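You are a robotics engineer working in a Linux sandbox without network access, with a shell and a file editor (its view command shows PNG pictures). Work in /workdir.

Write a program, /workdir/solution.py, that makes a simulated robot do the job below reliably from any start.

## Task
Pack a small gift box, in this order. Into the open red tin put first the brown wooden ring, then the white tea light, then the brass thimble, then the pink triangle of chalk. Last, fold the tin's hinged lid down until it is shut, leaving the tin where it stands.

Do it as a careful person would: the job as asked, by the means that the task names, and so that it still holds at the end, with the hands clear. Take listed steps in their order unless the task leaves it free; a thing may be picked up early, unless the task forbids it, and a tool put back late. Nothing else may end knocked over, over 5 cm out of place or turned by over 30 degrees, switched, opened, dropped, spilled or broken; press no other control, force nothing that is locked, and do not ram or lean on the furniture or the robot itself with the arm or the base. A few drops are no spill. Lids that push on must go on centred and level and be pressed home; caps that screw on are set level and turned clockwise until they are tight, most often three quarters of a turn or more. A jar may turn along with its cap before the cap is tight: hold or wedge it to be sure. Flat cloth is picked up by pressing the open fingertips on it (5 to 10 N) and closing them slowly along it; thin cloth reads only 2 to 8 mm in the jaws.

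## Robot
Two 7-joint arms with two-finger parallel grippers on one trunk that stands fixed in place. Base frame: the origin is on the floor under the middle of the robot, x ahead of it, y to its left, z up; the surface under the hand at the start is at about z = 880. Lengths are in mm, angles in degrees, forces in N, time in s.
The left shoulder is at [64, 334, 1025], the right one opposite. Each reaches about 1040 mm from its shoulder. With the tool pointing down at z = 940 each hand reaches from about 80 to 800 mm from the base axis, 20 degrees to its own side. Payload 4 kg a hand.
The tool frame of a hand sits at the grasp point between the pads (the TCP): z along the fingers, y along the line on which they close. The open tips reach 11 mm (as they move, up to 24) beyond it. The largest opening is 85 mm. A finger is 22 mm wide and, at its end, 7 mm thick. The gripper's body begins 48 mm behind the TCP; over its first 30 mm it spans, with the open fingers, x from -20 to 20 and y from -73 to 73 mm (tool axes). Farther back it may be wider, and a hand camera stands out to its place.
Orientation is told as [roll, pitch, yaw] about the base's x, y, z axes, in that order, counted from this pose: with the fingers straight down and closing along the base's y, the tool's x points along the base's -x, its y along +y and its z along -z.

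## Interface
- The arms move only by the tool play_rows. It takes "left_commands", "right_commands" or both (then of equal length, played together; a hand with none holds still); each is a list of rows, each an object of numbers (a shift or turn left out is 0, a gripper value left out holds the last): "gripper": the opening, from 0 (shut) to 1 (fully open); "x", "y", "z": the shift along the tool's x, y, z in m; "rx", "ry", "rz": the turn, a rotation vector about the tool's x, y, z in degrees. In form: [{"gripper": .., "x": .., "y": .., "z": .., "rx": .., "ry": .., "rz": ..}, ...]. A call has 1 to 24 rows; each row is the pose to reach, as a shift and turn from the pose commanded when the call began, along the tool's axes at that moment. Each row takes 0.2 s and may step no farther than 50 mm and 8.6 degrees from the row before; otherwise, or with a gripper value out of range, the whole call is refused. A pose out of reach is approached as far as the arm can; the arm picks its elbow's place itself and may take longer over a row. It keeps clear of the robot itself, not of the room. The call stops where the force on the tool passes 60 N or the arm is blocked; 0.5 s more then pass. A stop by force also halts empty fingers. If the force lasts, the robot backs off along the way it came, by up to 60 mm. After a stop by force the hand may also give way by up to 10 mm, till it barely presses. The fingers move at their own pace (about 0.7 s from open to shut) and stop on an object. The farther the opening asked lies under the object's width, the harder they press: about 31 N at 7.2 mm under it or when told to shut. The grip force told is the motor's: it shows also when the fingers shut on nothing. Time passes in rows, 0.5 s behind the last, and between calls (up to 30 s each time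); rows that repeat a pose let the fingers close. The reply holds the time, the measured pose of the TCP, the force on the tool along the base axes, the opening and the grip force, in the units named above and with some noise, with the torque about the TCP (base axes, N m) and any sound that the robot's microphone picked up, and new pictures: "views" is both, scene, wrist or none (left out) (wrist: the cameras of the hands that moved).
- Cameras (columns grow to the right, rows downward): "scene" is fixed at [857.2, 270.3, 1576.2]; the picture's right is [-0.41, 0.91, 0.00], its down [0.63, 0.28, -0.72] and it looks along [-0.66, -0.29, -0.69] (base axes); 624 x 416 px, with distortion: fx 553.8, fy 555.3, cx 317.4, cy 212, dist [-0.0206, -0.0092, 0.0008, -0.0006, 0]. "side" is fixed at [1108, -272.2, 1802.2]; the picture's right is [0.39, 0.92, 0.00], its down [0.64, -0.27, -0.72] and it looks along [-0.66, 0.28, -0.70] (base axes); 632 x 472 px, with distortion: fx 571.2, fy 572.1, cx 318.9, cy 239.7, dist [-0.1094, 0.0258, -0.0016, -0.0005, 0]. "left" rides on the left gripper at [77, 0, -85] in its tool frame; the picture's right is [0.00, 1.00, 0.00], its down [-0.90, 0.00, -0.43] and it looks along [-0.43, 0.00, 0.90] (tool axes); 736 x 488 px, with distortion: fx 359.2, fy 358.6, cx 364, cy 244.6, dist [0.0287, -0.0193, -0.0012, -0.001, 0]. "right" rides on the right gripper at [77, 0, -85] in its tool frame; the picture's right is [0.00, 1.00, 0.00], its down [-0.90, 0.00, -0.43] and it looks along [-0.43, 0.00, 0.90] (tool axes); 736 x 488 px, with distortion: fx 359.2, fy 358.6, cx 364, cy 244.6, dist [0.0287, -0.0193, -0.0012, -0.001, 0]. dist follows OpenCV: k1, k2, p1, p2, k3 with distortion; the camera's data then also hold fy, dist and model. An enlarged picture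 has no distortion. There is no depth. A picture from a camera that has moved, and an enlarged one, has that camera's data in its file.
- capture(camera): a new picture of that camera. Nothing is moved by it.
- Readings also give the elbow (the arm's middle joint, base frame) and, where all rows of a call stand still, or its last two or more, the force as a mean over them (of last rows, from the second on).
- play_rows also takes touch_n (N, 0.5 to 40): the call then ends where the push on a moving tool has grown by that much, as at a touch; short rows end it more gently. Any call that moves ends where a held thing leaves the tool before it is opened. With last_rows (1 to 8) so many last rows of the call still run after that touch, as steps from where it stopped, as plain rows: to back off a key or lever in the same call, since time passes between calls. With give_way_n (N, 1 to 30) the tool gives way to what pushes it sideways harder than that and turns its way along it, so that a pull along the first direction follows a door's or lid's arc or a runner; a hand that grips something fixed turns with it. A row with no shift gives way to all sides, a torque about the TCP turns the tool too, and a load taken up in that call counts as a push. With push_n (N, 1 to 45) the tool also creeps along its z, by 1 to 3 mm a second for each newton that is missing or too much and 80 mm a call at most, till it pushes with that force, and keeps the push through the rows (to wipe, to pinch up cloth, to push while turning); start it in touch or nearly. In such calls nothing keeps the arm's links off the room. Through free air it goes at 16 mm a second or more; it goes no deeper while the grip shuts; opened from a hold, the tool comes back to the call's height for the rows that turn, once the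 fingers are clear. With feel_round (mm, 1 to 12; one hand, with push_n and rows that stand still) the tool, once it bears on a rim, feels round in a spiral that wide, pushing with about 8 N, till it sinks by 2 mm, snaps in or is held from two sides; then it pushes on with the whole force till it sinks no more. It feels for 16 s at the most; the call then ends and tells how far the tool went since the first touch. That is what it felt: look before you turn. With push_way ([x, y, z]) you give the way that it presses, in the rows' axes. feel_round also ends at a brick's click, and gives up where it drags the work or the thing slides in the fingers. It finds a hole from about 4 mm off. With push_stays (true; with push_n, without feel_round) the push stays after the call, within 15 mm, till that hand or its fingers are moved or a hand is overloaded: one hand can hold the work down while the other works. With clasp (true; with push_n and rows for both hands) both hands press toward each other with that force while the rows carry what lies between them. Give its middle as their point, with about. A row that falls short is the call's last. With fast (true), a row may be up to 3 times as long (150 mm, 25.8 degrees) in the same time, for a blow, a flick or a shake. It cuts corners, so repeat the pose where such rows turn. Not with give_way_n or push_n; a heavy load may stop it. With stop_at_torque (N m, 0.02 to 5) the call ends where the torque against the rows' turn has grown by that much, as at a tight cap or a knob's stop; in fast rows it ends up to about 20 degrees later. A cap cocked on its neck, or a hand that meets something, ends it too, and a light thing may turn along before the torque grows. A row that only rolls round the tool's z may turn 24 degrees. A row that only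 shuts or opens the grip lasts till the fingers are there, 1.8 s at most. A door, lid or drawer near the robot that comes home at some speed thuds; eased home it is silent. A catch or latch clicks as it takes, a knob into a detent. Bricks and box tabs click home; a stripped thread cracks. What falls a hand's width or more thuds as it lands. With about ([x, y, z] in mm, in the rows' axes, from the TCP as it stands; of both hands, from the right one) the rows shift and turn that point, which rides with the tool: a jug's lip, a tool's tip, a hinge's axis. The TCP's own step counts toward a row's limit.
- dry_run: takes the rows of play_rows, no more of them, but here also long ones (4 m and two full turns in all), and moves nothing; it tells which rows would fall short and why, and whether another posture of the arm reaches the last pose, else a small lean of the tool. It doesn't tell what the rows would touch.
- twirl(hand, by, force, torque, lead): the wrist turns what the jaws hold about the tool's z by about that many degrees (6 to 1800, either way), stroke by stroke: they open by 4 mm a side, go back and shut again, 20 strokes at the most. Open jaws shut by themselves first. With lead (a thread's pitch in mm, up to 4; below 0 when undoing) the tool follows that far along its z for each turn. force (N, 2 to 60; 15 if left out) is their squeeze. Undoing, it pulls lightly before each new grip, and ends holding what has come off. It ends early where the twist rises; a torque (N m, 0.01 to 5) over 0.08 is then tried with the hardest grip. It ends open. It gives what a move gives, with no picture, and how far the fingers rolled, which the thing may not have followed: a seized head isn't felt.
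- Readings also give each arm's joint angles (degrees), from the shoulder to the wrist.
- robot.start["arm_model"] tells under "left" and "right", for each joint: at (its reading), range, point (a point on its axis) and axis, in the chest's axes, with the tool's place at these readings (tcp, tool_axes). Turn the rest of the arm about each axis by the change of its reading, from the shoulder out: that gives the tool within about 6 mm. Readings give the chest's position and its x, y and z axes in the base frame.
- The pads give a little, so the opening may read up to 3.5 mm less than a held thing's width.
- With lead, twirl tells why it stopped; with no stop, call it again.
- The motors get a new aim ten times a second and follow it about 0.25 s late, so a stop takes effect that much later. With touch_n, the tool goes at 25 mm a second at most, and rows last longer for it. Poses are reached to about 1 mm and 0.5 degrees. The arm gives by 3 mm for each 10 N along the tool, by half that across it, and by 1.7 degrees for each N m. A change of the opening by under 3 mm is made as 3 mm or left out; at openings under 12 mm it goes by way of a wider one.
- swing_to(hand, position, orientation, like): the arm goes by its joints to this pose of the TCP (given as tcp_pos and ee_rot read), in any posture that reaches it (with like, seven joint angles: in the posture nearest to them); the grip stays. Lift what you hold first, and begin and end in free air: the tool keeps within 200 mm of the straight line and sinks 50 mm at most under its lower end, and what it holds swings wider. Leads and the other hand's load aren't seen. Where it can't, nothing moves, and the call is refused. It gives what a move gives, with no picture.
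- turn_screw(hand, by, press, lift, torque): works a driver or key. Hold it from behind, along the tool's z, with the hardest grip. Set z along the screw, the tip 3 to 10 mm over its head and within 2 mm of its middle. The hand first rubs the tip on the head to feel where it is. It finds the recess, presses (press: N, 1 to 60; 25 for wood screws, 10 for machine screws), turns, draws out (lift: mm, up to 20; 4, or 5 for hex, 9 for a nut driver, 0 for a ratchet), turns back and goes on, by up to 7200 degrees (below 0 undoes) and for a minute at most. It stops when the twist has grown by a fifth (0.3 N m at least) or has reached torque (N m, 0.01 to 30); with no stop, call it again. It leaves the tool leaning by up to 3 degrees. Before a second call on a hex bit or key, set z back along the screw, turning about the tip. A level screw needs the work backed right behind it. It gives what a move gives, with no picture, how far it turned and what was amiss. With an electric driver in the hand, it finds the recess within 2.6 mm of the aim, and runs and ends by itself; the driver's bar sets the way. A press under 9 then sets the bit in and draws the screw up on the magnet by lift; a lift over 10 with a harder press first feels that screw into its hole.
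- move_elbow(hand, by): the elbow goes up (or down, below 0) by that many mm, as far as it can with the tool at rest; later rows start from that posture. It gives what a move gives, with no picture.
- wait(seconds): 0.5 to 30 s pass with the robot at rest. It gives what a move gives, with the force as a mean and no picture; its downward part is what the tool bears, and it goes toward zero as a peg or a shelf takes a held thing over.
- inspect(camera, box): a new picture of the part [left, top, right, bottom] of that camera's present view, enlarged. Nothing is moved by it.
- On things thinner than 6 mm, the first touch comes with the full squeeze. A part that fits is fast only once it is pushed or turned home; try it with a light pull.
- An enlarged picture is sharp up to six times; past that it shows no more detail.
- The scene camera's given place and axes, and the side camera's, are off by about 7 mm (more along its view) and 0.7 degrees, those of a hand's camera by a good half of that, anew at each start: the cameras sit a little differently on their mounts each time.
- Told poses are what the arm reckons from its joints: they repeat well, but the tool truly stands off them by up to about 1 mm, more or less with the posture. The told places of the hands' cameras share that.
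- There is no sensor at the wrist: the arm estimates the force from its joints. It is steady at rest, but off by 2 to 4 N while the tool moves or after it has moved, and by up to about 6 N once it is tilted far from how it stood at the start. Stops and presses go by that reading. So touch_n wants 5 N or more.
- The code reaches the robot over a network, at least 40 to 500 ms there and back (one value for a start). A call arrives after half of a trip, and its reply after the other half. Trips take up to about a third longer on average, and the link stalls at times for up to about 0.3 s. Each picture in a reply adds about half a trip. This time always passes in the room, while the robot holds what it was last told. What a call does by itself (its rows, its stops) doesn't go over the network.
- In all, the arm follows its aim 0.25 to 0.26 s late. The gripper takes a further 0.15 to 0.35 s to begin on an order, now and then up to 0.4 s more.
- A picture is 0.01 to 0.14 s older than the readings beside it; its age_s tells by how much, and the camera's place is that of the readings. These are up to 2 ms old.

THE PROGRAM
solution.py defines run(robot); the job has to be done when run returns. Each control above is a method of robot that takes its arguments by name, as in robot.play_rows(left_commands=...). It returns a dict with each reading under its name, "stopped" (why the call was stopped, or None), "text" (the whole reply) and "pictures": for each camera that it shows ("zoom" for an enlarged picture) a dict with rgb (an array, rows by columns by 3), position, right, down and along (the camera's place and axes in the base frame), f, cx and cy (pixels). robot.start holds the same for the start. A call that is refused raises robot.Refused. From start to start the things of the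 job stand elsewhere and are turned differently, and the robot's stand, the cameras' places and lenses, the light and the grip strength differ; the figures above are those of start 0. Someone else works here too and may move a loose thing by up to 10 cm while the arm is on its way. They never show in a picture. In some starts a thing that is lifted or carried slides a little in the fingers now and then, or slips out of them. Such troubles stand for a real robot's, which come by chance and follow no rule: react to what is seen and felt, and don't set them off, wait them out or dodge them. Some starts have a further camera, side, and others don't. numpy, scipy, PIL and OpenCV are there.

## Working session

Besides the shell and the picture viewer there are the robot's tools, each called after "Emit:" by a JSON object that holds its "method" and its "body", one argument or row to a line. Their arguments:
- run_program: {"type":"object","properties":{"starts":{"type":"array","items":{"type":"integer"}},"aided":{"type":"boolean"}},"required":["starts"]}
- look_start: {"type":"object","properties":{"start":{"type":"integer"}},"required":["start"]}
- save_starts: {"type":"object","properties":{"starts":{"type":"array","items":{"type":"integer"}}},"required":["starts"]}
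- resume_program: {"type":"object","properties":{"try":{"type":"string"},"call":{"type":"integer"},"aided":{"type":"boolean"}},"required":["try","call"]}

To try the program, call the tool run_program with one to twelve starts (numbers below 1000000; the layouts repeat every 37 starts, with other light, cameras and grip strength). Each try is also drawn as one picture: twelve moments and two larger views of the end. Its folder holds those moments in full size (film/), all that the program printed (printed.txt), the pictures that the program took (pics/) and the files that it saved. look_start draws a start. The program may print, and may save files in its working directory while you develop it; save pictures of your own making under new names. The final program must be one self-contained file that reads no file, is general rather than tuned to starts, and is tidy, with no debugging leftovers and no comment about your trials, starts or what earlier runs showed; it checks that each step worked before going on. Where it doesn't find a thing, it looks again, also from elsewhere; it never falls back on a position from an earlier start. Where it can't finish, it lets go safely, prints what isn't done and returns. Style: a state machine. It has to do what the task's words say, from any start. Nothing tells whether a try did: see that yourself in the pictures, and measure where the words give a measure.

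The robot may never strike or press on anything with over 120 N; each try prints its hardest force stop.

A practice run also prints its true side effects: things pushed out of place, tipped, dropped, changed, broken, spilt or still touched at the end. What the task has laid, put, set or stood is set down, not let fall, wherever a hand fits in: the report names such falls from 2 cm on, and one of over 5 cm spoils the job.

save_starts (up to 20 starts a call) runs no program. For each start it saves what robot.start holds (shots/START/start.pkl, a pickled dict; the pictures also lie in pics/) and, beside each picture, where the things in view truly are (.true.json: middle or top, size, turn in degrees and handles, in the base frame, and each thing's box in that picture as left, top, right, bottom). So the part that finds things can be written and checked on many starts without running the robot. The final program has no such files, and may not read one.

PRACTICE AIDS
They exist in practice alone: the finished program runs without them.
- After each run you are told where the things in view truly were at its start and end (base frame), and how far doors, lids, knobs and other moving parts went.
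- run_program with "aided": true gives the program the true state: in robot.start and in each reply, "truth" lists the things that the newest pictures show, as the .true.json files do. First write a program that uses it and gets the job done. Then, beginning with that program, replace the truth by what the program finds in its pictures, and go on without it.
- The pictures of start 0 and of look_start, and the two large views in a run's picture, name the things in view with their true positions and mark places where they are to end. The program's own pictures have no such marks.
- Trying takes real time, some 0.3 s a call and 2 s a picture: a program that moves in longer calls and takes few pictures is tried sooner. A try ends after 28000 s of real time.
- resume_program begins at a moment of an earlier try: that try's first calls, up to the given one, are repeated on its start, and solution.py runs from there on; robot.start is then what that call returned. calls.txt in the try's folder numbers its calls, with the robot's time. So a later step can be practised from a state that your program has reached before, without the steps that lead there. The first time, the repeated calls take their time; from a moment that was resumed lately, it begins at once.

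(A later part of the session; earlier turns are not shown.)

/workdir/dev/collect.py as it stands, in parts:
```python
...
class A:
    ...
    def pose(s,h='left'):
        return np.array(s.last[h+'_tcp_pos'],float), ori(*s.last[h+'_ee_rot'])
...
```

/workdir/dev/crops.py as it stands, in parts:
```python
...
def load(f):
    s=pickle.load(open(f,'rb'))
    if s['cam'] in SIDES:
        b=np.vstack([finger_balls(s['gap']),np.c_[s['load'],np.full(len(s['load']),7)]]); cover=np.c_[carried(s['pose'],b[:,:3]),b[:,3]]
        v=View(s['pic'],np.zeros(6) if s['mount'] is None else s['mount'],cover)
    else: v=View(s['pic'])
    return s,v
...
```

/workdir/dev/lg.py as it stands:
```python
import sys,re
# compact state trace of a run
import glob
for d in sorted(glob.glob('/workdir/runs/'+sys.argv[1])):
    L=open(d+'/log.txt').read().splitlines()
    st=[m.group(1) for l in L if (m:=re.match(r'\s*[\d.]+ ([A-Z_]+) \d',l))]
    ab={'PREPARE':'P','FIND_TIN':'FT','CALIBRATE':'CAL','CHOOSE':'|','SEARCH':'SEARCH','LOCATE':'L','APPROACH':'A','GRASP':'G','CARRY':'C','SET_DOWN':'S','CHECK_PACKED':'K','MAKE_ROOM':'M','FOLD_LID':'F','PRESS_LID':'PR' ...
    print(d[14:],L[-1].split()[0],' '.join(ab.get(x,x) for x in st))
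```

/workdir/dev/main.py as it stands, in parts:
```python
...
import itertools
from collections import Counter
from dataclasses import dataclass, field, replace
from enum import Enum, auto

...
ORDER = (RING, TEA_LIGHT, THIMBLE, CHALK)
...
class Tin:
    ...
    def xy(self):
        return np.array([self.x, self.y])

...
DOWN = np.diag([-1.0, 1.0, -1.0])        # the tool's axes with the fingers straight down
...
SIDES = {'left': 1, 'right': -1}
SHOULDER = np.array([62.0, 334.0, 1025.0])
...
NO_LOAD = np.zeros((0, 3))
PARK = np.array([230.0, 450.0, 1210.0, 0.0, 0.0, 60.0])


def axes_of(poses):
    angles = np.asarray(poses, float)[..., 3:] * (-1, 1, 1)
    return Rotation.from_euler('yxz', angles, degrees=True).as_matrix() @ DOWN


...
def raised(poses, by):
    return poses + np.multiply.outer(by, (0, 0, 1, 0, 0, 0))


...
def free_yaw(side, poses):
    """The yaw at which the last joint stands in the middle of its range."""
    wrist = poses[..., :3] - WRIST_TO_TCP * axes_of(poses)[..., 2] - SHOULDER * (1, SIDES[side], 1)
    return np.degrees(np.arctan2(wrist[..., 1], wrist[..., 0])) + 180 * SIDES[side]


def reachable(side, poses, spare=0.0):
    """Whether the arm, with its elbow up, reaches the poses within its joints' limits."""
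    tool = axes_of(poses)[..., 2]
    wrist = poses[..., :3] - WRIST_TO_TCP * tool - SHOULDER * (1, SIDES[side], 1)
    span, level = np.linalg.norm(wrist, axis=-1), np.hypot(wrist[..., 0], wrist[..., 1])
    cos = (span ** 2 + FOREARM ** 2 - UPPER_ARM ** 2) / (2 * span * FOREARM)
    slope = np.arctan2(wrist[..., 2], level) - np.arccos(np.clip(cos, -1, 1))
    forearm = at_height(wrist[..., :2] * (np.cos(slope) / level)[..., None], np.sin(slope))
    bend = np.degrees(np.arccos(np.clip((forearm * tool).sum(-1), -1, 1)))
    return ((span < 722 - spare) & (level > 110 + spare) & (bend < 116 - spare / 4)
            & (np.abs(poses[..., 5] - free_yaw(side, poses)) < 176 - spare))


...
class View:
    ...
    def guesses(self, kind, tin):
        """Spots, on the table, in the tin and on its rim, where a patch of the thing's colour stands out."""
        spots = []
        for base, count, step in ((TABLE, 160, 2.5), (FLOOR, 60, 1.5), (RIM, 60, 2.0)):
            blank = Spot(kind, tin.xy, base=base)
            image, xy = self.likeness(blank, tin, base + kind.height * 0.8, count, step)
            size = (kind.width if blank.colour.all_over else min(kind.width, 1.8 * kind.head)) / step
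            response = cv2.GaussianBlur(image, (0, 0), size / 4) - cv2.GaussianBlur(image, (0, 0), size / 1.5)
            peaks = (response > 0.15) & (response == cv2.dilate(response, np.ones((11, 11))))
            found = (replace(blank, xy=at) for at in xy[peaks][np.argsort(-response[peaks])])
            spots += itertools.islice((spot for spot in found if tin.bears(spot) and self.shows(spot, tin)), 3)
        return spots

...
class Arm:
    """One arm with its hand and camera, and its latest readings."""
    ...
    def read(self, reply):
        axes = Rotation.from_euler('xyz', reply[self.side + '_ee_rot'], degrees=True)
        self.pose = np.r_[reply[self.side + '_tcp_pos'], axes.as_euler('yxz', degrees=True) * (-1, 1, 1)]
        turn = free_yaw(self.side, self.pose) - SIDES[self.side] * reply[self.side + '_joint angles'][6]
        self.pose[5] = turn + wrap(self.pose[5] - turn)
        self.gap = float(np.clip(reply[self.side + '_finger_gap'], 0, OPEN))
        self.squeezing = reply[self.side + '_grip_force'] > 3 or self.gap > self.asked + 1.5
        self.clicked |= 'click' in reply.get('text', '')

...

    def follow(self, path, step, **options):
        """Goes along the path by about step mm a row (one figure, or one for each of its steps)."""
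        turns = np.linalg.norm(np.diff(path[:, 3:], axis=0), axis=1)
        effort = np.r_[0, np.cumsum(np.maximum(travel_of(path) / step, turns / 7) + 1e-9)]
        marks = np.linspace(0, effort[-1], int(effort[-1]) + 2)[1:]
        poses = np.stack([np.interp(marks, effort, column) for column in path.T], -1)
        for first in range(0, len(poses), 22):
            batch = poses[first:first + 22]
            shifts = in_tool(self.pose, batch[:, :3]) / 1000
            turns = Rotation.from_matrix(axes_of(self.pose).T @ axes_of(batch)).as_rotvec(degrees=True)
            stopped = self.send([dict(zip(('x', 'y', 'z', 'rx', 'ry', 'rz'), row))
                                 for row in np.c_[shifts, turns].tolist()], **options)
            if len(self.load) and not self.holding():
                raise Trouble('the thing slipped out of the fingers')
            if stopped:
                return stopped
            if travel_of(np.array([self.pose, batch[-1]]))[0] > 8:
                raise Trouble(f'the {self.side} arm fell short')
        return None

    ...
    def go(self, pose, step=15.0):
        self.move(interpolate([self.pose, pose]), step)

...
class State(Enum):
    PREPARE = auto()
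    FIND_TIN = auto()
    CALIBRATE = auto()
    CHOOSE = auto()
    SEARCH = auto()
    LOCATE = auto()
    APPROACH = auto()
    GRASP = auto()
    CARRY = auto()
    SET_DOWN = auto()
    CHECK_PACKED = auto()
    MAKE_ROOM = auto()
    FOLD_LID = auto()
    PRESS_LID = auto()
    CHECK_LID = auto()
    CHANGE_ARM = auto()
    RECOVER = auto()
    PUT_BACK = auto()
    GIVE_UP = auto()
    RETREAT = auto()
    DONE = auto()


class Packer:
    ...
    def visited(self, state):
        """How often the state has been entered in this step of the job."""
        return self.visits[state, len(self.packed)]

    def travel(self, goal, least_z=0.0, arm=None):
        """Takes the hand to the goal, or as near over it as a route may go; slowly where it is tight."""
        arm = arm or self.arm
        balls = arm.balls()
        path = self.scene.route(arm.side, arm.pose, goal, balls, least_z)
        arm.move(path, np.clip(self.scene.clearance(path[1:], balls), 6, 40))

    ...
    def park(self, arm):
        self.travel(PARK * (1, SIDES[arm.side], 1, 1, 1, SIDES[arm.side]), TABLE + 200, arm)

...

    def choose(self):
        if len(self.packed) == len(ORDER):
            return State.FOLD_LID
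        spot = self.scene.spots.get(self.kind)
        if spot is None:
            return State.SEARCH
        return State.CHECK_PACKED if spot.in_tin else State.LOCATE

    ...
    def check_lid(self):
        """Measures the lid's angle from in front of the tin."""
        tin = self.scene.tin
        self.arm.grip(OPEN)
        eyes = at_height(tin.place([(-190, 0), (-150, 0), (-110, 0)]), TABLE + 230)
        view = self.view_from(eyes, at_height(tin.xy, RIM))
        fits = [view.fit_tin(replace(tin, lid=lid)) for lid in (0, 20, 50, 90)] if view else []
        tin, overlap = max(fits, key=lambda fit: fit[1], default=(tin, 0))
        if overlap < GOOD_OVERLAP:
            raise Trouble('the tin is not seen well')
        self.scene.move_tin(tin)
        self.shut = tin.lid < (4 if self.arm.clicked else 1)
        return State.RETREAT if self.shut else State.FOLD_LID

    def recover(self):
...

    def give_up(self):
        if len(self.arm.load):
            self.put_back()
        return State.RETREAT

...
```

```bash
cd /workdir/dev; python lg.py '021_*' | cut -c1-220; echo; sed -n '/CHOOSE 1/,$p' ../runs/021_start38/log.txt | grep -v " fit \| pic " | cut -c1-230 | awk 'NR<16'; tail -5 ../runs/021_start38/log.txt | cut -c1-260; echo; sed -n '/CHOOSE 1/,$p' ../runs/021_start75/log.txt | grep -v " fit \| pic " | cut -c1-200 | awk 'NR<8'; echo;  sed -n '/GRASP 1/,$p' ../runs/021_start43/log.txt | grep -v " fit \| pic " | cut -c1-200 | awk 'NR<14'
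```

```text
021_start38 104.1 P FT CAL | L A G C S K M | L RECOVER | L RECOVER | L RECOVER | L RECOVER | L RECOVER | L RECOVER | L RECOVER | L RECOVER | L RECOVER | L RECOVER | L RECOVER | L RECOVER | L RECOVER | L RECOVER | L RECOV
021_start43 753.3 P FT CAL | L A G C S K M | L A G C RECOVER PUT_BACK | L A G C RECOVER PUT_BACK | L A G C RECOVER PUT_BACK | L A G C RECOVER PUT_BACK | L A G C RECOVER PUT_BACK | L A G C RECOVER PUT_BACK | L A G C RECOV
021_start52 243.4 P FT CAL | L A G C S K M | L A G C S K | L A G C S K | L A G C S K | F PR KL end
021_start53 259.1 P FT CAL | L A G RECOVER | L A G C S K M | L A L A G C S K | L A A G C S K | L A G C S K | F PR KL end
021_start59 263.0 P FT CAL | L A L A G C S K M | L A G C S K | L A G C S K | L A G C S K | F PR KL end
021_start65 236.4 P FT CAL | L A G C S K M | L A G C S K | L A G C S K | L A G C S K | F PR KL end
021_start67 310.5 P FT CAL | L A G C RECOVER | L A G C S K M | L A L A G C S K | L A G C S K | L A G C S K | F PR KL end
021_start69 255.3 P FT CAL | L A G C S K M | L A G C S K | L A G C S K | L A G C S K | F PR KL end
021_start75 144.1 P FT CAL | L A G RECOVER | L A G C S K M | L RECOVER | L RECOVER | L RECOVER | L RECOVER | L RECOVER | L RECOVER | L RECOVER | L RECOVER | L RECOVER | L RECOVER | L RECOVER | L RECOVER | L RECOVER | L R
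021_start83 294.2 P FT CAL | L A G C S K M | L A G C RECOVER | L RECOVER | L A G C S K | L A G C S K | L A G C S K | F PR KL end

  77.5 CHOOSE 1 tin [450.9 -48.3   0.3  92. ]
  77.5 LOCATE 1 tin [450.9 -48.3   0.3  92. ]
  80.1    l 8  [232.5, -159.1, 1062.7] [-0.1, 10.1, 90.1] F [-1.0, 0.7, -0.6] gap 0.0 29.5 j [ 58  23 -16  76   4  72  17]  
  80.1      see light None [0.01] (array([552., -46.]), 887.0, 0, 'err', 416.8)
  80.1      see light (array([ 135.4, -291.2]), 0, 880.0, 0.0) [0.7, 0.27, 0.33] (array([552., -46.]), 887.0, 0, 'err', 483.4)
  80.1      see thimble (array([ 336.7, -152.1]), 0, 880.0, 0.0) [0.69] (array([ 335., -153.]), 890.0, 0, 'err', 1.9)
  81.8    l 3  [164.8, -230.1, 1066.0] [15.2, 9.4, 92.4] F [1.7, 2.0, 1.8] gap 0.0 29.9 j [ 61  34 -18  60  -7  81  14]  
  81.8      see light None [0.43] (array([552., -46.]), 887.0, 0, 'err', 483.4)
  81.8      see light (array([ 121., -314.]), 0, 880.0, 0.0) [0.53, 0.3, 0.29] (array([552., -46.]), 887.0, 0, 'err', 507.5)
  81.8      see thimble (array([ 336.2, -150.6]), 0, 880.0, 0.0) [0.69] (array([ 335., -153.]), 890.0, 0, 'err', 2.7)
  83.2    l 3  [160.6, -291.3, 1063.1] [0.2, 10.2, 90.2] F [-0.8, 1.5, -0.4] gap 0.0 30.1 j [ 75  39 -12  49   6  83   6]  
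  83.2      see light None [0.35] (array([552., -46.]), 887.0, 0, 'err', 507.5)
  83.2      see thimble (array([ 334.8, -151.6]), 0, 880.0, 0.0) [0.64] (array([ 335., -153.]), 890.0, 0, 'err', 1.4)
  84.5    l 3  [136.2, -287.3, 1063.7] [0.0, 7.0, 90.2] F [0.0, 0.8, 2.1] gap 0.0 29.7 j [ 78  41 -12  45   7  88   3]  
  84.5 RECOVER 1 tin [450.9 -48.3   0.3  92. ]
 101.2 RECOVER 1 tin [450.9 -48.3   0.3  92. ]
 101.2 GIVE_UP 1 tin [450.9 -48.3   0.3  92. ]
 101.2 RETREAT 1 tin [450.9 -48.3   0.3  92. ]
 103.2    l 1  [141.4, -287.3, 1063.5] [-0.2, 7.4, 90.2] F [6.5, 5.4, 2.1] gap 84.0 0.0 j [ 78  40 -12  46   7  87   4]  
 104.1    l 22  [142.3, -285.1, 1067.4] [0.0, 7.5, 89.8] F [1.0, 7.5, 6.5] gap 85.6 0.1 j [ 77  40 -12  46   7  87   4] stopped in row 2 (left hand): the arm was blocked (hand on the other arm); the commanded pose is now the measured one 

 104.0 CHOOSE 1 tin [450.7 -50.2   0.   91.4]
 104.0 LOCATE 1 tin [450.7 -50.2   0.   91.4]
 107.4    l 8  [231.5, -155.7, 1062.0] [0.0, 10.0, 89.8] F [1.0, 1.0, -0.8] gap 0.0 29.7 j [ 57  23 -16  77   3  72  17]  
 107.4      see light None [0.02] (array([552., -46.]), 887.0, 0, 'err', 416.0)
 107.4      see light (array([ 132.9, -291.9]), 0, 880.0, 0.0) [0.67, 0.34, 0.32] (array([552., -46.]), 887.0, 0, 'err', 485.9)
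 107.4      see thimble (array([ 336.4, -152. ]), 0, 880.0, 0.0) [0.69] (array([ 335., -153.]), 890.0, 0, 'err', 1.8)
 109.5    l 2  [173.0, -191.7, 1063.7] [0.0, 10.0, 89.8] F [0.4, -1.5, -0.6] gap 0.0 30.0 j [ 66  25 -17  73   6  73   8]  

  95.8 GRASP 1 tin [500.4   0.5  -0.1  92.1]
  96.9    l 1  [301.8, 205.4, 946.5] [0.0, -13.7, 130.1] F [0.6, 0.3, -2.1] gap 53.6 0.1 j [156 -24 110 116  24  72  -9]  
  99.2    l 8 {'touch_n': 6.0} [301.8, 205.0, 914.5] [0.1, -13.8, 130.1] F [-0.8, -0.9, -0.6] gap 53.6 0.1 j [160 -28 114 119  29  67 -13]  
 101.6    l 9 {'touch_n': 6.0} [302.1, 205.1, 902.6] [0.0, -14.3, 130.1] F [-1.7, -0.9, -0.1] gap 53.6 0.1 j [162 -30 115 120  30  66 -15] stopped in row 9 (left hand): TOUCH; the commanded pose now l
 102.7    l 2  [302.6, 204.7, 908.0] [-0.1, -14.2, 130.2] F [0.4, 0.5, -1.8] gap 53.6 0.0 j [162 -29 114 119  30  67 -14]  
 102.7      see light (array([298. , 210.3]), 0, 880.0, 0.0) [0.91] (array([300., 208.]), 887.0, 0, 'err', 3.1)
 104.9    l 1  [302.4, 204.9, 907.9] [0.0, -13.8, 129.6] F [-0.6, 0.2, -1.2] gap 37.2 11.5 j [161 -29 114 120  30  66 -14]  
 106.3    l 4  [302.2, 204.7, 938.3] [-0.2, -14.2, 130.2] F [-0.5, -1.4, -1.6] gap 37.2 11.8 j [158 -26 110 117  26  71 -11]  
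 106.3 CARRY 1 tin [500.4   0.5  -0.1  92.1]
 108.8    l 22  [385.3, 118.1, 938.9] [-5.1, -16.3, 80.3] F [-0.9, 0.0, -1.6] gap 37.2 11.7 j [176 -53  90 106  60  97   2]  
 108.8 RECOVER 1 tin [500.4   0.5  -0.1  92.1]
 108.8 PUT_BACK 1 tin [500.4   0.5  -0.1  92.1]
 111.1    l 8  [301.2, 205.6, 946.9] [0.2, -14.1, 130.1] F [-1.0, -0.7, -1.4] gap 37.2 11.5 j [153 -44  87 116  38  85 -32]  
```

```bash
cd /workdir/dev; sed -n '1,/GRASP 1/p' ../runs/021_start43/log.txt | grep -v " fit \| pic \| see " | sed 's/ F \[.*\] gap.* j / j /; s/stopped.*//; s/{.*}//' | cut -c1-130; python - <<'EOF'
import pickle
d=pickle.load(open('/workdir/shots/6/start.pkl','rb'))
for j in d['arm_model']['left']['joints'] if 'joints' in d['arm_model']['left'] else d['arm_model']['left']: print(j)
EOF
```

```text
   0.0 PREPARE 0 tin None
   3.4    r 13  [229.0, -450.7, 1209.7] [0.1, 0.1, -60.1] j [ 15 -18  31  88   9 107 137]  
   3.4 FIND_TIN 0 tin None
   5.8    l 5  [329.7, 30.1, 1210.6] [0.1, -5.0, 0.0] j [ 95  16  65  65 -12 103 146]  
   5.8 CALIBRATE 0 tin [504.9  -0.6   0.3  91.5]
  10.0    l 3  [396.1, -0.3, 1207.0] [0.0, -19.9, 0.2] j [ 98  19  67  67  -7  89 145]  
  11.8    l 5  [496.5, -0.9, 1099.0] [0.2, -9.9, -0.3] j [ 69  33  57  63 -24  87 160]  
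  15.8    l 11  [525.1, -36.2, 1085.9] [-0.5, 0.3, 75.2] j [ 56  48  62  40 -44 107  85]  
  18.9    l 11  [534.3, 11.5, 1094.9] [0.0, 0.1, 150.0] j [ 56  48  74  44 -49 110  19]  
  18.9 CHOOSE 0 tin [499.7  -0.1  -0.2  91.8]
  18.9 LOCATE 0 tin [499.7  -0.1  -0.2  91.8]
  22.2    l 7  [312.7, 84.0, 1075.2] [0.0, -0.1, 149.8] j [109  30 102  96 -29  90  24]  
  25.6    l 3  [314.0, 130.3, 1066.7] [15.4, 9.5, 152.9] j [121  19 122 112 -34  80  37]  
  25.6 APPROACH 0 tin [499.7  -0.1  -0.2  91.8]
  27.2    l 1  [314.2, 130.4, 1066.8] [15.2, 9.4, 152.9] j [121  19 122 111 -34  80  37]  
  28.9    l 5  [339.8, 83.8, 943.5] [-0.2, -0.1, 149.9] j [ 95  34  82 110 -36  69  30]  
  28.9 GRASP 0 tin [499.7  -0.1  -0.2  91.8]
  31.4    l 8  [340.2, 84.3, 909.8] [0.0, 0.0, 149.9] j [ 93  37  78 114 -40  64  33]  
  34.0    l 9  [339.8, 83.2, 898.0] [0.0, 0.0, 149.9] j [ 92  37  77 115 -42  63  34] 
  35.0    l 2  [339.7, 83.1, 904.1] [0.1, 0.1, 149.9] j [ 92  37  77 114 -41  63  33]  
  36.9    l 1  [339.8, 83.2, 904.0] [0.1, 0.1, 149.9] j [ 92  37  77 114 -41  63  33]  
  38.3    l 4  [339.6, 84.4, 934.0] [0.0, 0.1, 149.9] j [ 94  34  80 112 -37  67  30]  
  38.3 CARRY 0 tin [499.7  -0.1  -0.2  91.8]
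  43.4    l 22  [465.1, 18.5, 983.1] [6.7, 0.3, 21.8] j [ 60  38  40  71 -19  84 136]  
  44.9    l 4  [485.2, 6.9, 978.3] [8.1, -0.2, -0.2] j [ 58  40  35  67 -14  83 153]  
  44.9 SET_DOWN 0 tin [499.7  -0.1  -0.2  91.8]
  48.4    l 13  [484.5, 6.4, 922.8] [8.1, -0.2, -0.1] j [ 59  42  34  73 -16  74 154]  
  51.1    l 9  [485.4, 6.1, 910.4] [7.5, 0.1, -0.7] j [ 58  43  33  74 -16  72 155] 
  51.9    l 1  [485.3, 6.2, 911.3] [8.0, 0.3, -0.7] j [ 58  43  33  74 -16  73 154]  
  53.1    l 1  [485.3, 6.2, 911.4] [8.0, 0.3, -0.7] j [ 58  43  33  74 -16  73 154]  
  55.8    l 10  [485.4, 7.1, 983.9] [7.9, 0.3, -0.2] j [ 58  40  35  66 -14  84 154]  
  55.8 CHECK_PACKED 0 tin [499.7  -0.1  -0.2  91.8]
  60.1    l 18  [477.4, 58.7, 1012.4] [-0.1, 10.2, 105.3] j [ 65  30  58  87 -35  74  72]  
  60.1 MAKE_ROOM 1 tin [500.4   0.7  -0.1  92.1]
  62.0    l 1  [477.9, 59.2, 1012.4] [-0.1, 10.1, 105.2] j [ 65  30  58  87 -35  74  73]  
  66.1    l 17  [484.6, -24.6, 979.6] [-6.0, 0.0, -0.3] j [ 54  35  31  74 -23  73 158]  
  69.3    l 13  [484.7, -24.4, 922.4] [-5.9, 0.0, 0.3] j [ 54  38  30  80 -26  65 160]  
  71.2    l 6  [484.5, -24.6, 912.5] [-6.0, -0.1, -0.2] j [ 54  39  30  81 -26  64 161]  
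  74.2    l 12  [485.7, 6.3, 911.9] [-0.2, 0.1, -0.2] j [ 55  39  31  80 -21  66 160]  
  75.3    l 2  [485.3, 2.8, 911.4] [0.1, -0.4, -0.2] j [ 55  39  31  80 -21  66 159]  
  77.5    l 7  [485.5, 2.3, 977.7] [0.2, -0.2, -0.1] j [ 56  36  33  73 -19  76 157]  
  81.2    l 15  [494.1, 61.3, 1011.9] [0.1, 9.9, 90.3] j [ 58  32  53  82 -35  78  87]  
  81.2 CHOOSE 1 tin [500.4   0.5  -0.1  92.1]
  81.2 LOCATE 1 tin [500.4   0.5  -0.1  92.1]
  84.4    l 9  [300.7, 238.4, 1075.3] [-0.2, 0.2, 119.9] j [ 88 -16  52 109  13  81  20]  
  89.9    l 4  [276.6, 271.3, 1066.8] [15.3, 9.7, 137.8] j [ 80 -30  55 115   7  78  15]  
  89.9 APPROACH 1 tin [500.4   0.5  -0.1  92.1]
  93.4    l 1  [276.8, 271.2, 1066.9] [15.2, 9.6, 137.6] j [ 80 -30  55 115   7  78  15]  
  95.8    l 7  [303.3, 203.4, 946.8] [0.2, -14.3, 129.8] j [158 -25 111 115  25  72  -9]  
  95.8 GRASP 1 tin [500.4   0.5  -0.1  92.1]
at
range
point
axis
slides
tcp
tool_axes
```

```bash
cd /workdir/dev; python - <<'EOF'
import pickle,glob,re,numpy as np
np.set_printoptions(precision=0,suppress=True,linewidth=200)
d=pickle.load(open('/workdir/shots/6/start.pkl','rb')); print(d['arm_model']['left']['range'])
for h in ('left','right'):
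  print(h,[ (s,)+tuple(int(x) for x in pickle.load(open(f'/workdir/shots/{s}/start.pkl','rb'))[h+'_joint angles'][:3]) for s in range(40) if abs(pickle.load(open(f'/workdir/shots/{s}/start.pkl','rb'))[h+'_joint angles'][2])>35])
for d in sorted(glob.glob('/workdir/runs/0[12][0-9]_*')):
    try: L=open(d+'/log.txt').read()
    except: continue
    J=np.array([[int(x) for x in m.split()] for m in re.findall(r'   l .* j \[([^\]]*)\]',L)])
    if len(J)>50: print(d[14:],J.min(0),J.max(0))
EOF
grep -n "" ../runs/021_start43/calls.txt | sed -n '1,4p;48,60p'
```

```text
[[-175.0, 175.0], [-126.0, 126.0], [-175.0, 175.0], [2.0, 145.0], [-175.0, 175.0], [-117.0, 117.0], [-175.0, 175.0]]
left [(2, -12, 13, -44), (6, 96, -9, 57), (21, -28, 10, -55), (24, -15, 12, -46), (29, -24, 10, -51), (30, -8, 13, -40), (35, -21, 18, -61)]
right [(1, -39, 16, -74), (5, 125, -30, 71), (8, -42, 21, -85), (9, -35, 15, -69), (16, 107, -21, 70), (23, -13, 14, -46), (27, -19, 13, -51), (28, -21, 13, -53), (30, -14, 14, -46), (38, -31, 15, -66)]
010_start20 [ -9 -18 -41  32 -18  39 -34] [ 58  56  28 112  55 106 139]
010_start22 [-11 -16 -30  46 -16  28 -58] [ 68  40  27 111  42 107 139]
010_start25 [-18 -14 -36  32 -19  42  -9] [ 63  54  12 106  48 112 150]
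010_start32 [-15 -14 -48  32 -19  37 -53] [ 42  45  15 109  54 111 148]
010_start6 [ 10 -32  17  34 -48  31  19] [140  49 156 124  22 115 167]
010_start9 [   0  -33  -34   30  -40   35 -138] [ 83  53  40 108  43 116 151]
016_start20 [ -28  -13  -60   33  -18   39 -135] [ 59  57  14 112  55 106 154]
016_start25 [ -13  -30  -80   31  -22   50 -150] [ 90  52  41 110  45 114 135]
016_start9 [  0 -15 -41  33 -37  36 -91] [ 84  55  22 105  45 109 143]
020_start25 [-19 -14 -50  32 -18  41  -9] [ 62  59  11 114  53 106 150]
020_start38 [ -20  -14  -59    8  -18   37 -137] [ 94  62  17 104  47 119 151]
020_start42 [ -2 -16 -42  35 -11  42 -59] [ 88  52  21 104  44 106 144]
020_start44 [-22 -14 -54  33 -19  41 -52] [ 81  53  18 108  53 106 152]
020_start47 [ -8 -15 -44  33 -30  40 -67] [ 59  52  24 109  41 106 147]
020_start48 [-113  -14 -134   34  -22   51  -73] [ 37  63 -20 112  71 116 121]
020_start50 [-21 -18 -54  32 -13  42 -55] [ 84  59  19 119  53 108 149]
020_start51 [  4 -20 -23  45 -19  27 -12] [ 50  54  35 126  33 108 142]
021_start38 [ 26  12 -32  34 -18  60 -61] [ 92  43  17  88  22 110 128]
021_start43 [ 54 -58  25  40 -49  63 -48] [176  48 122 123  62 118 161]
021_start52 [ 11 -19 -26  32 -19  34 -21] [ 66  59  32 120  34 107 143]
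021_start53 [  3 -16 -37  34 -16  38 -40] [ 68  51  25  95  34 106 142]
021_start59 [-20 -16 -42  46 -17  31 -57] [ 76  42  20 110  48 106 145]
021_start65 [ -1 -15 -46  36 -37  33 -76] [ 86  48  23 124  43 108 144]
021_start67 [-35 -13 -56  32 -17  38 -52] [ 50  50   2 116  54 111 156]
021_start69 [-11 -15 -41  37 -16  31 -48] [ 62  45  22 116  47 106 145]
021_start75 [ 25 -28 -33  37 -19  59 -62] [ 92  44  41  89  24 112 128]
021_start83 [ -2 -16 -41  33 -34  37 -84] [ 82  58  21 107  47 106 144]
1:1 3.4 s play_rows
2:2 5.8 s play_rows
3:3 5.9 s capture
4:4 10.0 s play_rows
48:48 93.4 s play_rows
49:49 95.8 s play_rows
50:50 95.9 s capture
51:51 96.9 s play_rows
52:52 99.2 s play_rows
53:53 101.6 s play_rows
54:54 102.7 s play_rows
55:55 102.8 s capture
56:56 104.9 s play_rows
57:57 106.3 s play_rows
58:58 108.8 s play_rows
59:59 111.1 s play_rows
60:60 111.9 s play_rows
```

```bash
cd /workdir/dev; (cat main.py; cat <<'EOF'

def run(robot):
    np.set_printoptions(precision=1,suppress=True)
    a=Arm(robot,'left')
    def show(tag,r): print(tag,r['t'],r['left_tcp_pos'],np.round(r['left_joint angles']).astype(int),r['left_elbow'],r['stopped'],r['text'][:150].replace('\n',' ') if tag=='E' else '')
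    def up(by=300):
        show(' ',robot.wait(seconds=0.5))
        try: r=robot.move_elbow(hand='left',by=by); a.read(r); show('E',r)
        except robot.Refused as e: print('refused',e)
    up(); up()
    for p in ([300,238,1075,0,0,120],[276,271,1067,-10,15,138],[303,203,947,14,0,130],[385,118,990,16,-5,80],[240,-150,1060,0,0,90],[600,-100,1000,0,0,200]):
        a.go(np.array(p,float),30); up()
EOF
) > ../solution.py
```

```text
(no output)
```

Emit:
{"method": "resume_program", "body": {
  "try": "021_start43",
  "call": 2
}}

```text
start 43: the program crashed; ended at 42 s after 20 calls; force stops 0; side effects: none; picture: runs/022_start43/film.png
truly, at the start (base frame, mm): cedar ring middle [340.0, 84.0, 885.0], turned -150.0 degrees; red hinged tin top [500.0, 0.0, 884.0], turned -90.0 degrees; tea light middle [300.0, 208.0, 887.0], turned -121.0 degrees; thimble middle [494.0, 193.0, 890.0], turned -165.0 degrees; tailors chalk middle [613.0, 223.0, 883.0], turned -31.0 degrees; red hinged tin lid middle [551.0, 0.0, 988.0], turned to 92.0 degrees (shut 0.0, open 105.0); red hinged tin middle [500.0, 0.0, 910.0], turned -90.0 degrees; striped tea towel middle [499.0, -310.0, 881.0], its own corners [[719.0, -446.0, 881.0], [691.0, -146.0, 881.0], [289.0, -180.0, 881.0], [318.0, -480.0, 881.0]], 100% lying open
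truly, at the end (base frame, mm): cedar ring middle [340.0, 84.0, 885.0], turned -150.0 degrees; red hinged tin top [513.0, -6.0, 884.0], turned -80.0 degrees; tea light middle [300.0, 208.0, 887.0], turned -121.0 degrees; thimble middle [494.0, 193.0, 890.0], turned -165.0 degrees; tailors chalk middle [613.0, 223.0, 883.0], turned -31.0 degrees; red hinged tin lid middle [574.0, 4.0, 986.0], turned to 104.9 degrees (shut 0.0, open 105.0); red hinged tin middle [513.0, -6.0, 910.0], turned -80.0 degrees; striped tea towel middle [499.0, -310.0, 881.0], its own corners [[719.0, -446.0, 881.0], [691.0, -146.0, 881.0], [289.0, -180.0, 881.0], [318.0, -480.0, 881.0]], 100% lying open; ironing press plug middle [305.0, -560.0, 928.0], turned 90.0 degrees; folded hand towel middle [838.0, -277.0, 966.0], its own corners [[759.0, -388.0, 985.0], [735.0, -378.0, 978.0], [931.0, -381.0, 963.0], [913.0, -385.0, 971.0]], 19% lying open; folded hand towel middle [837.0, -273.0, 932.0], turned 90.0 degrees; folded hand towel middle [841.0, -269.0, 897.0], turned 88.0 degrees
truly, parts that move: red hinged tin lid turns from 0 (shut) to 105 (open) degrees: 92 at the start, 92 to 104.9 on the way, 104.9 at the end
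.4 left_tcp_pos: [330.0, 31.0, 1210.3] left_ee_rot: [0.1, -5.0, 0.0] left_force: [-0.5, -0.5, -0.7] left_moment: [0.22, -0.31, 0.01] left_finger_
  15.8 [299.8, 237.0, 1074.9] [ 83 -14  49 109  10  81  24] [55.1, 427.0, 1433.9] None 
E 17.4 [299.9, 237.3, 1075.0] [ 64 -10  36 108   6  80  30] [35.0, 397.1, 1440.1] None t: 17.4 left_tcp_pos: [299.9, 237.3, 1075.0] left_ee_rot: [0.1, -0.1, 120.0] left_force: [0.6, -0.5, -1.4] left_moment: [0.09, -0.19, -0.18] left_fing
  19.9 [276.3, 271.0, 1067.1] [ 57 -20  47 116  -4  77  30] [-8.9, 448.9, 1423.0] None 
E 22.6 [276.6, 271.0, 1067.0] [  3 -10  10 115 -16  80  51] [-14.8, 338.9, 1438.9] None t: 22.6 left_tcp_pos: [276.6, 271.0, 1067.0] left_ee_rot: [15.1, 9.9, 140.4] left_force: [-0.9, 1.0, -1.6] left_moment: [-0.1, -0.54, 0.06] left_finge
  25.7 [302.8, 203.0, 946.5] [ 23  13 -11 114   7  67  13] [149.9, 298.0, 1434.9] None 
E 26.7 [302.8, 203.0, 946.4] [ 23  13 -11 114   7  67  13] [149.9, 298.0, 1434.9] None t: 26.7 left_tcp_pos: [302.8, 203.0, 946.4] left_ee_rot: [0.2, -14.0, 130.3] left_force: [-0.2, 0.3, -0.5] left_moment: [0.01, -0.08, -0.12] left_fing
  30.2 [384.7, 117.4, 990.3] [ 30  19 -21  98  23  73  41] [179.9, 267.1, 1423.1] None 
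E 31.1 [384.7, 117.4, 990.2] [ 30  19 -21  98  23  73  41] [179.9, 267.1, 1423.1] None t: 31.1 left_tcp_pos: [384.7, 117.4, 990.2] left_ee_rot: [-4.9, -16.1, 81.3] left_force: [-0.5, -0.3, -0.8] left_moment: [-0.04, -0.25, 0.09] left_fin
  35.0 [239.1, -149.3, 1060.3] [ 55  30 -26  66  13  86  11] [184.2, 161.0, 1390.0] None 
E 36.4 [239.2, -149.4, 1060.2] [ 60  29 -16  66   8  85  15] [165.1, 157.1, 1394.0] None t: 36.4 left_tcp_pos: [239.2, -149.4, 1060.2] left_ee_rot: [-0.3, 0.2, 89.8] left_force: [0.2, -0.4, -0.6] left_moment: [0.03, -0.23, -0.09] left_fing
Traceback (most recent call last):
  File "solution.py", line 1327, in run
    a.go(np.array(p,float),30); up()
    ~~~~^^^^^^^^^^^^^^^^^^^^^^
  File "solution.py", line 859, in go
    self.move(interpolate([self.pose, pose]), step)
    ~~~~~~~~~^^^^^^^^^^^^^^^^^^^^^^^^^^^^^^^^^^^^^^
  File "solution.py", line 854, in move
    stopped = self.follow(path, step)
  File "solution.py", line 850, in follow
    raise Trouble(f'the {self.side} arm fell short')
<run_path>.Trouble: the left arm fell short
```

```bash
cd /workdir/runs/022_start43; cut -c1-110 printed.txt | head -8
```

```text
  6.9 [329.9, 30.2, 1210.7] [ 94  16  65  65 -12 103 146] [59.2, 205.9, 1426.9] None 
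E 8.4 [330.1, 31.0, 1210.4] [ 85  13  49  65  -7 102 141] [76.0, 230.2, 1433.0] None t: 8.4 left_tcp_pos: [330
  9.5 [330.0, 31.0, 1210.3] [ 86  13  49  65  -7 102 141] [76.0, 230.2, 1433.0] None 
E 10.4 [330.0, 31.0, 1210.3] [ 86  13  49  65  -7 102 141] [76.0, 230.2, 1433.0] None t: 10.4 left_tcp_pos: [3
  15.8 [299.8, 237.0, 1074.9] [ 83 -14  49 109  10  81  24] [55.1, 427.0, 1433.9] None 
E 17.4 [299.9, 237.3, 1075.0] [ 64 -10  36 108   6  80  30] [35.0, 397.1, 1440.1] None t: 17.4 left_tcp_pos: [
  19.9 [276.3, 271.0, 1067.1] [ 57 -20  47 116  -4  77  30] [-8.9, 448.9, 1423.0] None 
E 22.6 [276.6, 271.0, 1067.0] [  3 -10  10 115 -16  80  51] [-14.8, 338.9, 1438.9] None t: 22.6 left_tcp_pos: 
```

```bash
cd /workdir/runs; sed -n '/CHECK_PACKED 2/,/FOLD_LID/p' 021_start67/log.txt | grep -v " pic " | sed 's/ j \[.*\]//; s/stopped.*//; s/{.*}//' | cut -c1-170; sed -n '/CARRY 1/,/APPROACH 1/p' 021_start83/log.txt | grep -v " pic " | sed 's/ j \[.*\]//; s/{.*}//' | cut -c1-170 | head -20
```

```text
 227.9 CHECK_PACKED 2 tin [498.9   2.6  -0.2  92. ]
 233.0    l 21  [477.3, 61.4, 1012.3] [0.0, 10.2, 105.3] F [-3.0, 0.8, 0.6] gap 23.2 0.1  
 233.0      fit [499.    3.   -0.3  92.1] 0.97
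 233.0      see ring (array([483.9,  36.4]), 0, 884.0, 0.0) [0.79] (array([485.,  38.]), 889.0, 180, 'err', 1.9)
 233.0      see light (array([514.7, -20.5]), -180, 884.0, 0.0) [0.98] (array([515., -19.]), 891.0, 0, 'err', 1.6)
 233.0      see thimble (array([525.4,  29.3]), 140, 884.0, 0.0) [0.68, 0.43] (array([526.,  30.]), 894.0, 0, 'err', 0.9)
 233.0      see chalk (array([295.4, -64.4]), 66, 880.0, 0.0) [0.88] (array([297.3, -64.1]), 883.0, 0, 'err', 1.9)
 233.0 CHOOSE 3 tin [499.    3.   -0.3  92.1]
 233.0 LOCATE 3 tin [499.    3.   -0.3  92.1]
 236.0    l 6  [309.4, -11.2, 1065.8] [14.7, 9.4, 107.4] F [-0.8, 0.6, 0.2] gap 23.2 0.0  
 236.0      fit [501.6   1.9  -0.2  92.1] 0.92
 236.0      see chalk (array([297.2, -65.5]), 67, 880.0, 0.0) [0.91] (array([297.3, -64.1]), 883.0, 0, 'err', 1.4)
 238.3    l 3  [282.1, 48.6, 1062.2] [0.2, 10.1, 104.9] F [0.0, -0.6, -0.8] gap 23.2 0.0  
 238.3      fit [500.7   1.5  -0.2  92.1] 0.99
 238.3      see chalk (array([296.9, -65.9]), 66, 880.0, 0.0) [0.9] (array([297.3, -64.1]), 883.0, 0, 'err', 1.8)
 238.3 APPROACH 3 tin [499.    3.   -0.3  92.1]
 240.7    l 1  [282.2, 48.4, 1062.2] [0.3, 10.0, 104.9] F [0.1, -0.6, -0.8] gap 56.0 0.1  
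 242.9    l 6  [290.3, -66.7, 944.0] [-0.1, 0.3, 95.7] F [-1.2, -0.9, 0.4] gap 56.0 0.0  
 242.9      see chalk (array([297.7, -65.2]), 66, 880.0, 0.0) [0.93] (array([297.3, -64.1]), 883.0, 0, 'err', 1.1)
 242.9      see chalk (array([297.7, -65.2]), 66, 880.0, 0.0) [0.93] (array([297.3, -64.1]), 883.0, 0, 'err', 1.1)
 242.9 GRASP 3 tin [499.    3.   -0.3  92.1]
 244.5    l 1  [290.9, -66.1, 943.8] [0.3, -0.1, 95.2] F [-2.3, 0.2, 0.5] gap 56.0 0.1  
 246.9    l 8  [291.3, -65.9, 911.3] [-0.1, -0.3, 95.6] F [0.0, 1.5, 0.2] gap 56.0 0.1  
 249.7    l 9  [292.1, -65.7, 899.3] [-0.1, 0.2, 95.6] F [-1.6, 0.5, 0.9] gap 56.0 0.0 
 250.9    l 2  [290.7, -65.9, 903.1] [-0.1, 0.2, 95.6] F [-0.8, 0.1, 1.0] gap 56.0 0.0  
 250.9      see chalk (array([297.5, -65.5]), 67, 880.0, 0.0) [0.91] (array([297.3, -64.1]), 883.0, 0, 'err', 1.4)
 253.1    l 1  [290.4, -65.9, 903.9] [-0.1, 0.2, 95.6] F [-1.0, 0.8, 0.4] gap 38.4 17.2  
 254.7    l 4  [292.0, -65.4, 932.6] [0.2, -0.1, 95.6] F [-1.8, 1.0, -0.4] gap 38.4 16.7  
 254.7 CARRY 3 tin [499.    3.   -0.3  92.1]
 260.5    l 22  [484.7, 25.4, 978.3] [8.2, -0.2, -0.3] F [-1.6, 1.0, -0.9] gap 38.4 17.2  
 260.5      fit [499.5   1.8  -0.3  92.8] 0.91
 260.5 SET_DOWN 3 tin [499.    3.   -0.3  92.1]
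 262.1    l 1  [484.7, 26.7, 978.7] [7.8, 0.0, -0.3] F [-1.8, 0.8, 0.7] gap 38.4 17.5  
 265.2    l 11  [484.6, 27.1, 931.0] [7.8, 0.0, -0.3] F [-1.1, 1.2, 0.5] gap 38.4 17.5  
 267.9    l 9  [484.5, 25.6, 919.1] [8.3, -0.1, -0.3] F [-1.4, 2.3, 5.8] gap 38.4 17.8  
 268.9    l 1  [484.7, 25.7, 919.1] [8.2, -0.1, -0.3] F [-0.7, 1.3, 4.6] gap 38.4 17.0  
 270.8    l 1  [484.7, 25.8, 919.3] [8.2, -0.1, -0.3] F [-0.9, 1.9, -0.4] gap 46.4 0.1  
 273.2    l 8  [484.0, 27.6, 980.4] [8.2, -0.1, -0.3] F [-1.2, 0.4, 0.0] gap 46.4 0.1  
 273.2 CHECK_PACKED 3 tin [499.    3.   -0.3  92.1]
 277.5    l 17  [477.8, 62.3, 1012.8] [0.5, 10.0, 105.3] F [-2.0, 1.5, 0.2] gap 46.4 0.0  
 277.5      fit [499.1   2.8  -0.3  92.1] 0.98
 277.5      see ring None [0.35] (array([485.,  38.]), 889.0, 180, 'err', 2.0)
 277.5      see ring None [0.35] (array([485.,  38.]), 889.0, 180, 'err', 14.1)
 277.5      see light (array([514.9, -20.7]), -180, 884.0, 0.0) [0.99] (array([515., -19.]), 891.0, 0, 'err', 1.7)
 277.5      see thimble (array([525.5,  29.1]), 140, 884.0, 0.0) [0.71] (array([526.,  30.]), 894.0, 0, 'err', 1.0)
 277.5      see chalk (array([485. ,  22.6]), -29, 894.0, 0.0) [0.98] (array([486.1,  23.1]), 897.0, 0, 'err', 1.2)
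 277.5 CHOOSE 4 tin [499.1   2.8  -0.3  92.1]
 277.5 FOLD_LID 4 tin [499.1   2.8  -0.3  92.1]
 114.9 CARRY 1 tin [501.  -48.4   0.2  92.1]
 121.1    l 22  [484.3, 109.7, 936.3] [-10.1, 12.8, 118.0] F [-0.2, -0.4, -0.5] gap 33.1 0.0  
 121.1 RECOVER 1 tin [501.  -48.4   0.2  92.1]
 121.1 CHOOSE 1 tin [501.  -48.4   0.2  92.1]
 121.1 LOCATE 1 tin [501.  -48.4   0.2  92.1]
 125.5    l 6  [484.0, 110.2, 951.2] [-10.0, 12.8, 118.2] F [0.3, 0.0, -1.2] gap 33.1 0.0 stopped in row 1 (left hand): the held thing left the tool; the commanded pose i
 125.5 RECOVER 1 tin [501.  -48.4   0.2  92.1]
 125.5 CHOOSE 1 tin [501.  -48.4   0.2  92.1]
 125.5 LOCATE 1 tin [501.  -48.4   0.2  92.1]
 127.5    l 6  [472.3, 124.6, 1074.6] [0.0, 0.0, 105.2] F [0.4, -0.8, -2.2] gap 33.1 0.0  
 127.5      fit [501.4 -50.4   0.3  92.1] 0.81
 127.5      see light (array([499.7, 108.8]), -107, 880.0, 0.0) [0.98] (array([499., 109.]), 887.0, 0, 'err', 0.7)
 127.5      see thimble (array([450.,  40.]), 0, 880.0, 0.0) [0.7] (array([450.,  41.]), 890.0, 0, 'err', 1.0)
 127.5      see chalk (array([364.1,  38.6]), 110, 880.0, 0.0) [0.92] (array([364.4,  40.2]), 883.0, 0, 'err', 1.6)
 129.5    l 4  [471.5, 170.0, 1066.6] [-15.5, 9.6, 87.4] F [0.2, -0.1, -0.2] gap 33.1 0.0  
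 129.5      fit [501.  -48.4   0.2  92.1] 0.0
 129.5      see light (array([499.6, 108.3]), -107, 880.0, 0.0) [0.98] (array([499., 109.]), 887.0, 0, 'err', 1.0)
 129.5      see thimble (array([450.3,  39.2]), 0, 880.0, 0.0) [0.74] (array([450.,  41.]), 890.0, 0, 'err', 1.8)
 129.5      see chalk (array([363.7,  39.9]), 108, 880.0, 0.0) [0.8] (array([364.4,  40.2]), 883.0, 0, 'err', 0.7)
 129.5 APPROACH 1 tin [501.  -48.4   0.2  92.1]
```

```bash
cd /workdir/dev; python - <<'EOF'
s=open('main.py').read()
def rep(a,b,n=1):
    global s
    assert s.count(a)==n,(a,s.count(a))
    s=s.replace(a,b)
rep('''from collections import Counter
''','''from collections import Counter
from contextlib import suppress
''')
rep('''PARK = np.array([230.0, 450.0, 1210.0, 0.0, 0.0, 60.0])
''','''PARK = np.array([230.0, 450.0, 1210.0, 0.0, 0.0, 60.0])
ELBOW_UP = [0, 0, 0, 80, 0, 100, 0]      # joint angles of the usual posture
TRUNK_X = 190.0                          # what shows behind this is the robot itself, or the floor
''')
rep('''    """Whether the arm, with its elbow up, reaches the poses within its joints' limits."""
''','''    """Whether the arm, with its elbow up, reaches the poses: within its limits, and clear of the other arm."""
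    other = np.array([SHOULDER[:2], PARK[:2]]) * (1, -SIDES[side])
    apart = np.linalg.norm(poses[..., None, :2] - other, axis=-1).min(-1)
''')
rep('''            & (np.abs(poses[..., 5] - free_yaw(side, poses)) < 176 - spare))''','''            & (np.abs(poses[..., 5] - free_yaw(side, poses)) < 176 - spare) & (apart > 190))''')
rep('''            peaks = (response > 0.15) & (response == cv2.dilate(response, np.ones((11, 11))))
''','''            peaks = (response > 0.15) & (response == cv2.dilate(response, np.ones((11, 11)))) & (xy[..., 0] > TRUNK_X)
''')
rep('''        turn = free_yaw(self.side, self.pose) - SIDES[self.side] * reply[self.side + '_joint angles'][6]
''','''        self.joints = reply[self.side + '_joint angles']
        turn = free_yaw(self.side, self.pose) - SIDES[self.side] * self.joints[6]
''')
rep('''    def follow(self, path, step, **options):''','''    def raise_elbow(self):
        """Left to itself, the elbow drifts aside until a joint is at its end."""
        if abs(self.joints[2]) > 35:
            with suppress(self.robot.Refused):
                self.read(self.robot.move_elbow(hand=self.side, by=200))

    def unwind(self):
        """Rises into free air, and swings back into the usual posture there."""
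        self.go(raised(self.pose, max(PARK[2] - self.pose[2], 0)))
        turn = Rotation.from_matrix(axes_of(self.pose) @ DOWN).as_euler('xyz', degrees=True)
        self.read(self.robot.swing_to(hand=self.side, position=self.pose[:3].tolist(), orientation=turn.tolist(),
                                      like=ELBOW_UP))

    def follow(self, path, step, **options):''')
rep('''        balls = arm.balls()
        path = self.scene.route''','''        arm.raise_elbow()
        balls = arm.balls()
        path = self.scene.route''')
rep('''    PUT_BACK = auto()
''','''    PUT_BACK = auto()
    START_AFRESH = auto()
''')
rep('''    def choose(self):
        if len(self.packed) == len(ORDER):
''','''    def choose(self):
        if self.visited(State.RECOVER) // 3 > self.visited(State.START_AFRESH):
            return State.START_AFRESH
        if len(self.packed) == len(ORDER):
''')
rep('''        return State.RETREAT if self.shut else State.FOLD_LID
''','''        return State.RETREAT if self.shut else State.CHOOSE
''')
rep('''    def give_up(self):''','''    def start_afresh(self):
        """After repeated trouble: unwinds the arm and looks anew, every second time with the other arm."""
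        for kind in ORDER[len(self.packed):][:1]:
            if kind in self.scene.spots:
                self.mistaken.append(self.scene.spots[kind])
        with suppress(Trouble):
            self.park(self.arm)
        self.arm.unwind()
        if self.visited(State.START_AFRESH) % 2 == 0:
            return State.CHANGE_ARM
        return State.SEARCH if len(self.packed) < len(ORDER) else State.CHECK_LID

    def give_up(self):''')
open('main.py','w').write(s)
EOF
grep -n "def search" -A26 main.py
```

```text
1122:    def search(self):
1123-        """Looks for the thing whose turn it is: with the fixed cameras, then from all round the tin."""
1124-        kind, tin = self.kind, self.scene.tin
1125-        for view in self.fixed_views():
1126-            view.table = table_tint([view], tin)
1127-            if spot := self.sighting(view, kind):
1128-                self.scene.spots[kind] = spot
1129-                return State.CHOOSE
1130-        self.arm.grip(OPEN)
1131-        for uv in ((0, 0), (-150, 0), (-100, 150), (60, 150), (130, 0), (60, -150), (-100, -150)):
1132-            target = tin.place(uv)
1133-            view = self.view_from(at_height(target - [(0, 0), (60, 0), (120, 0)], TABLE + 310),
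1134-                                  at_height(target, TABLE))
1135-            if view and kind in self.note(view):
1136-                return State.CHOOSE
1137-        self.mistaken.clear()
1138-        if self.parted and self.parted.in_tin:
1139-            print(f'The {kind.name} is not made out in the tin, but was let go there and lies nowhere else.')
1140-            self.scene.spots[kind] = self.parted
1141-            return self.next_thing()
1142-        print(f'SEARCH: the {kind.name} was not found')
1143-        return State.SEARCH if self.visited(State.SEARCH) < 6 else State.GIVE_UP
1144-
1145-    def locate(self):
1146-        """Looks at the thing from above until two views agree, as they do for what lies on the table."""
1147-        kind, arm = self.kind, self.arm
1148-        used, sightings = [], []
```

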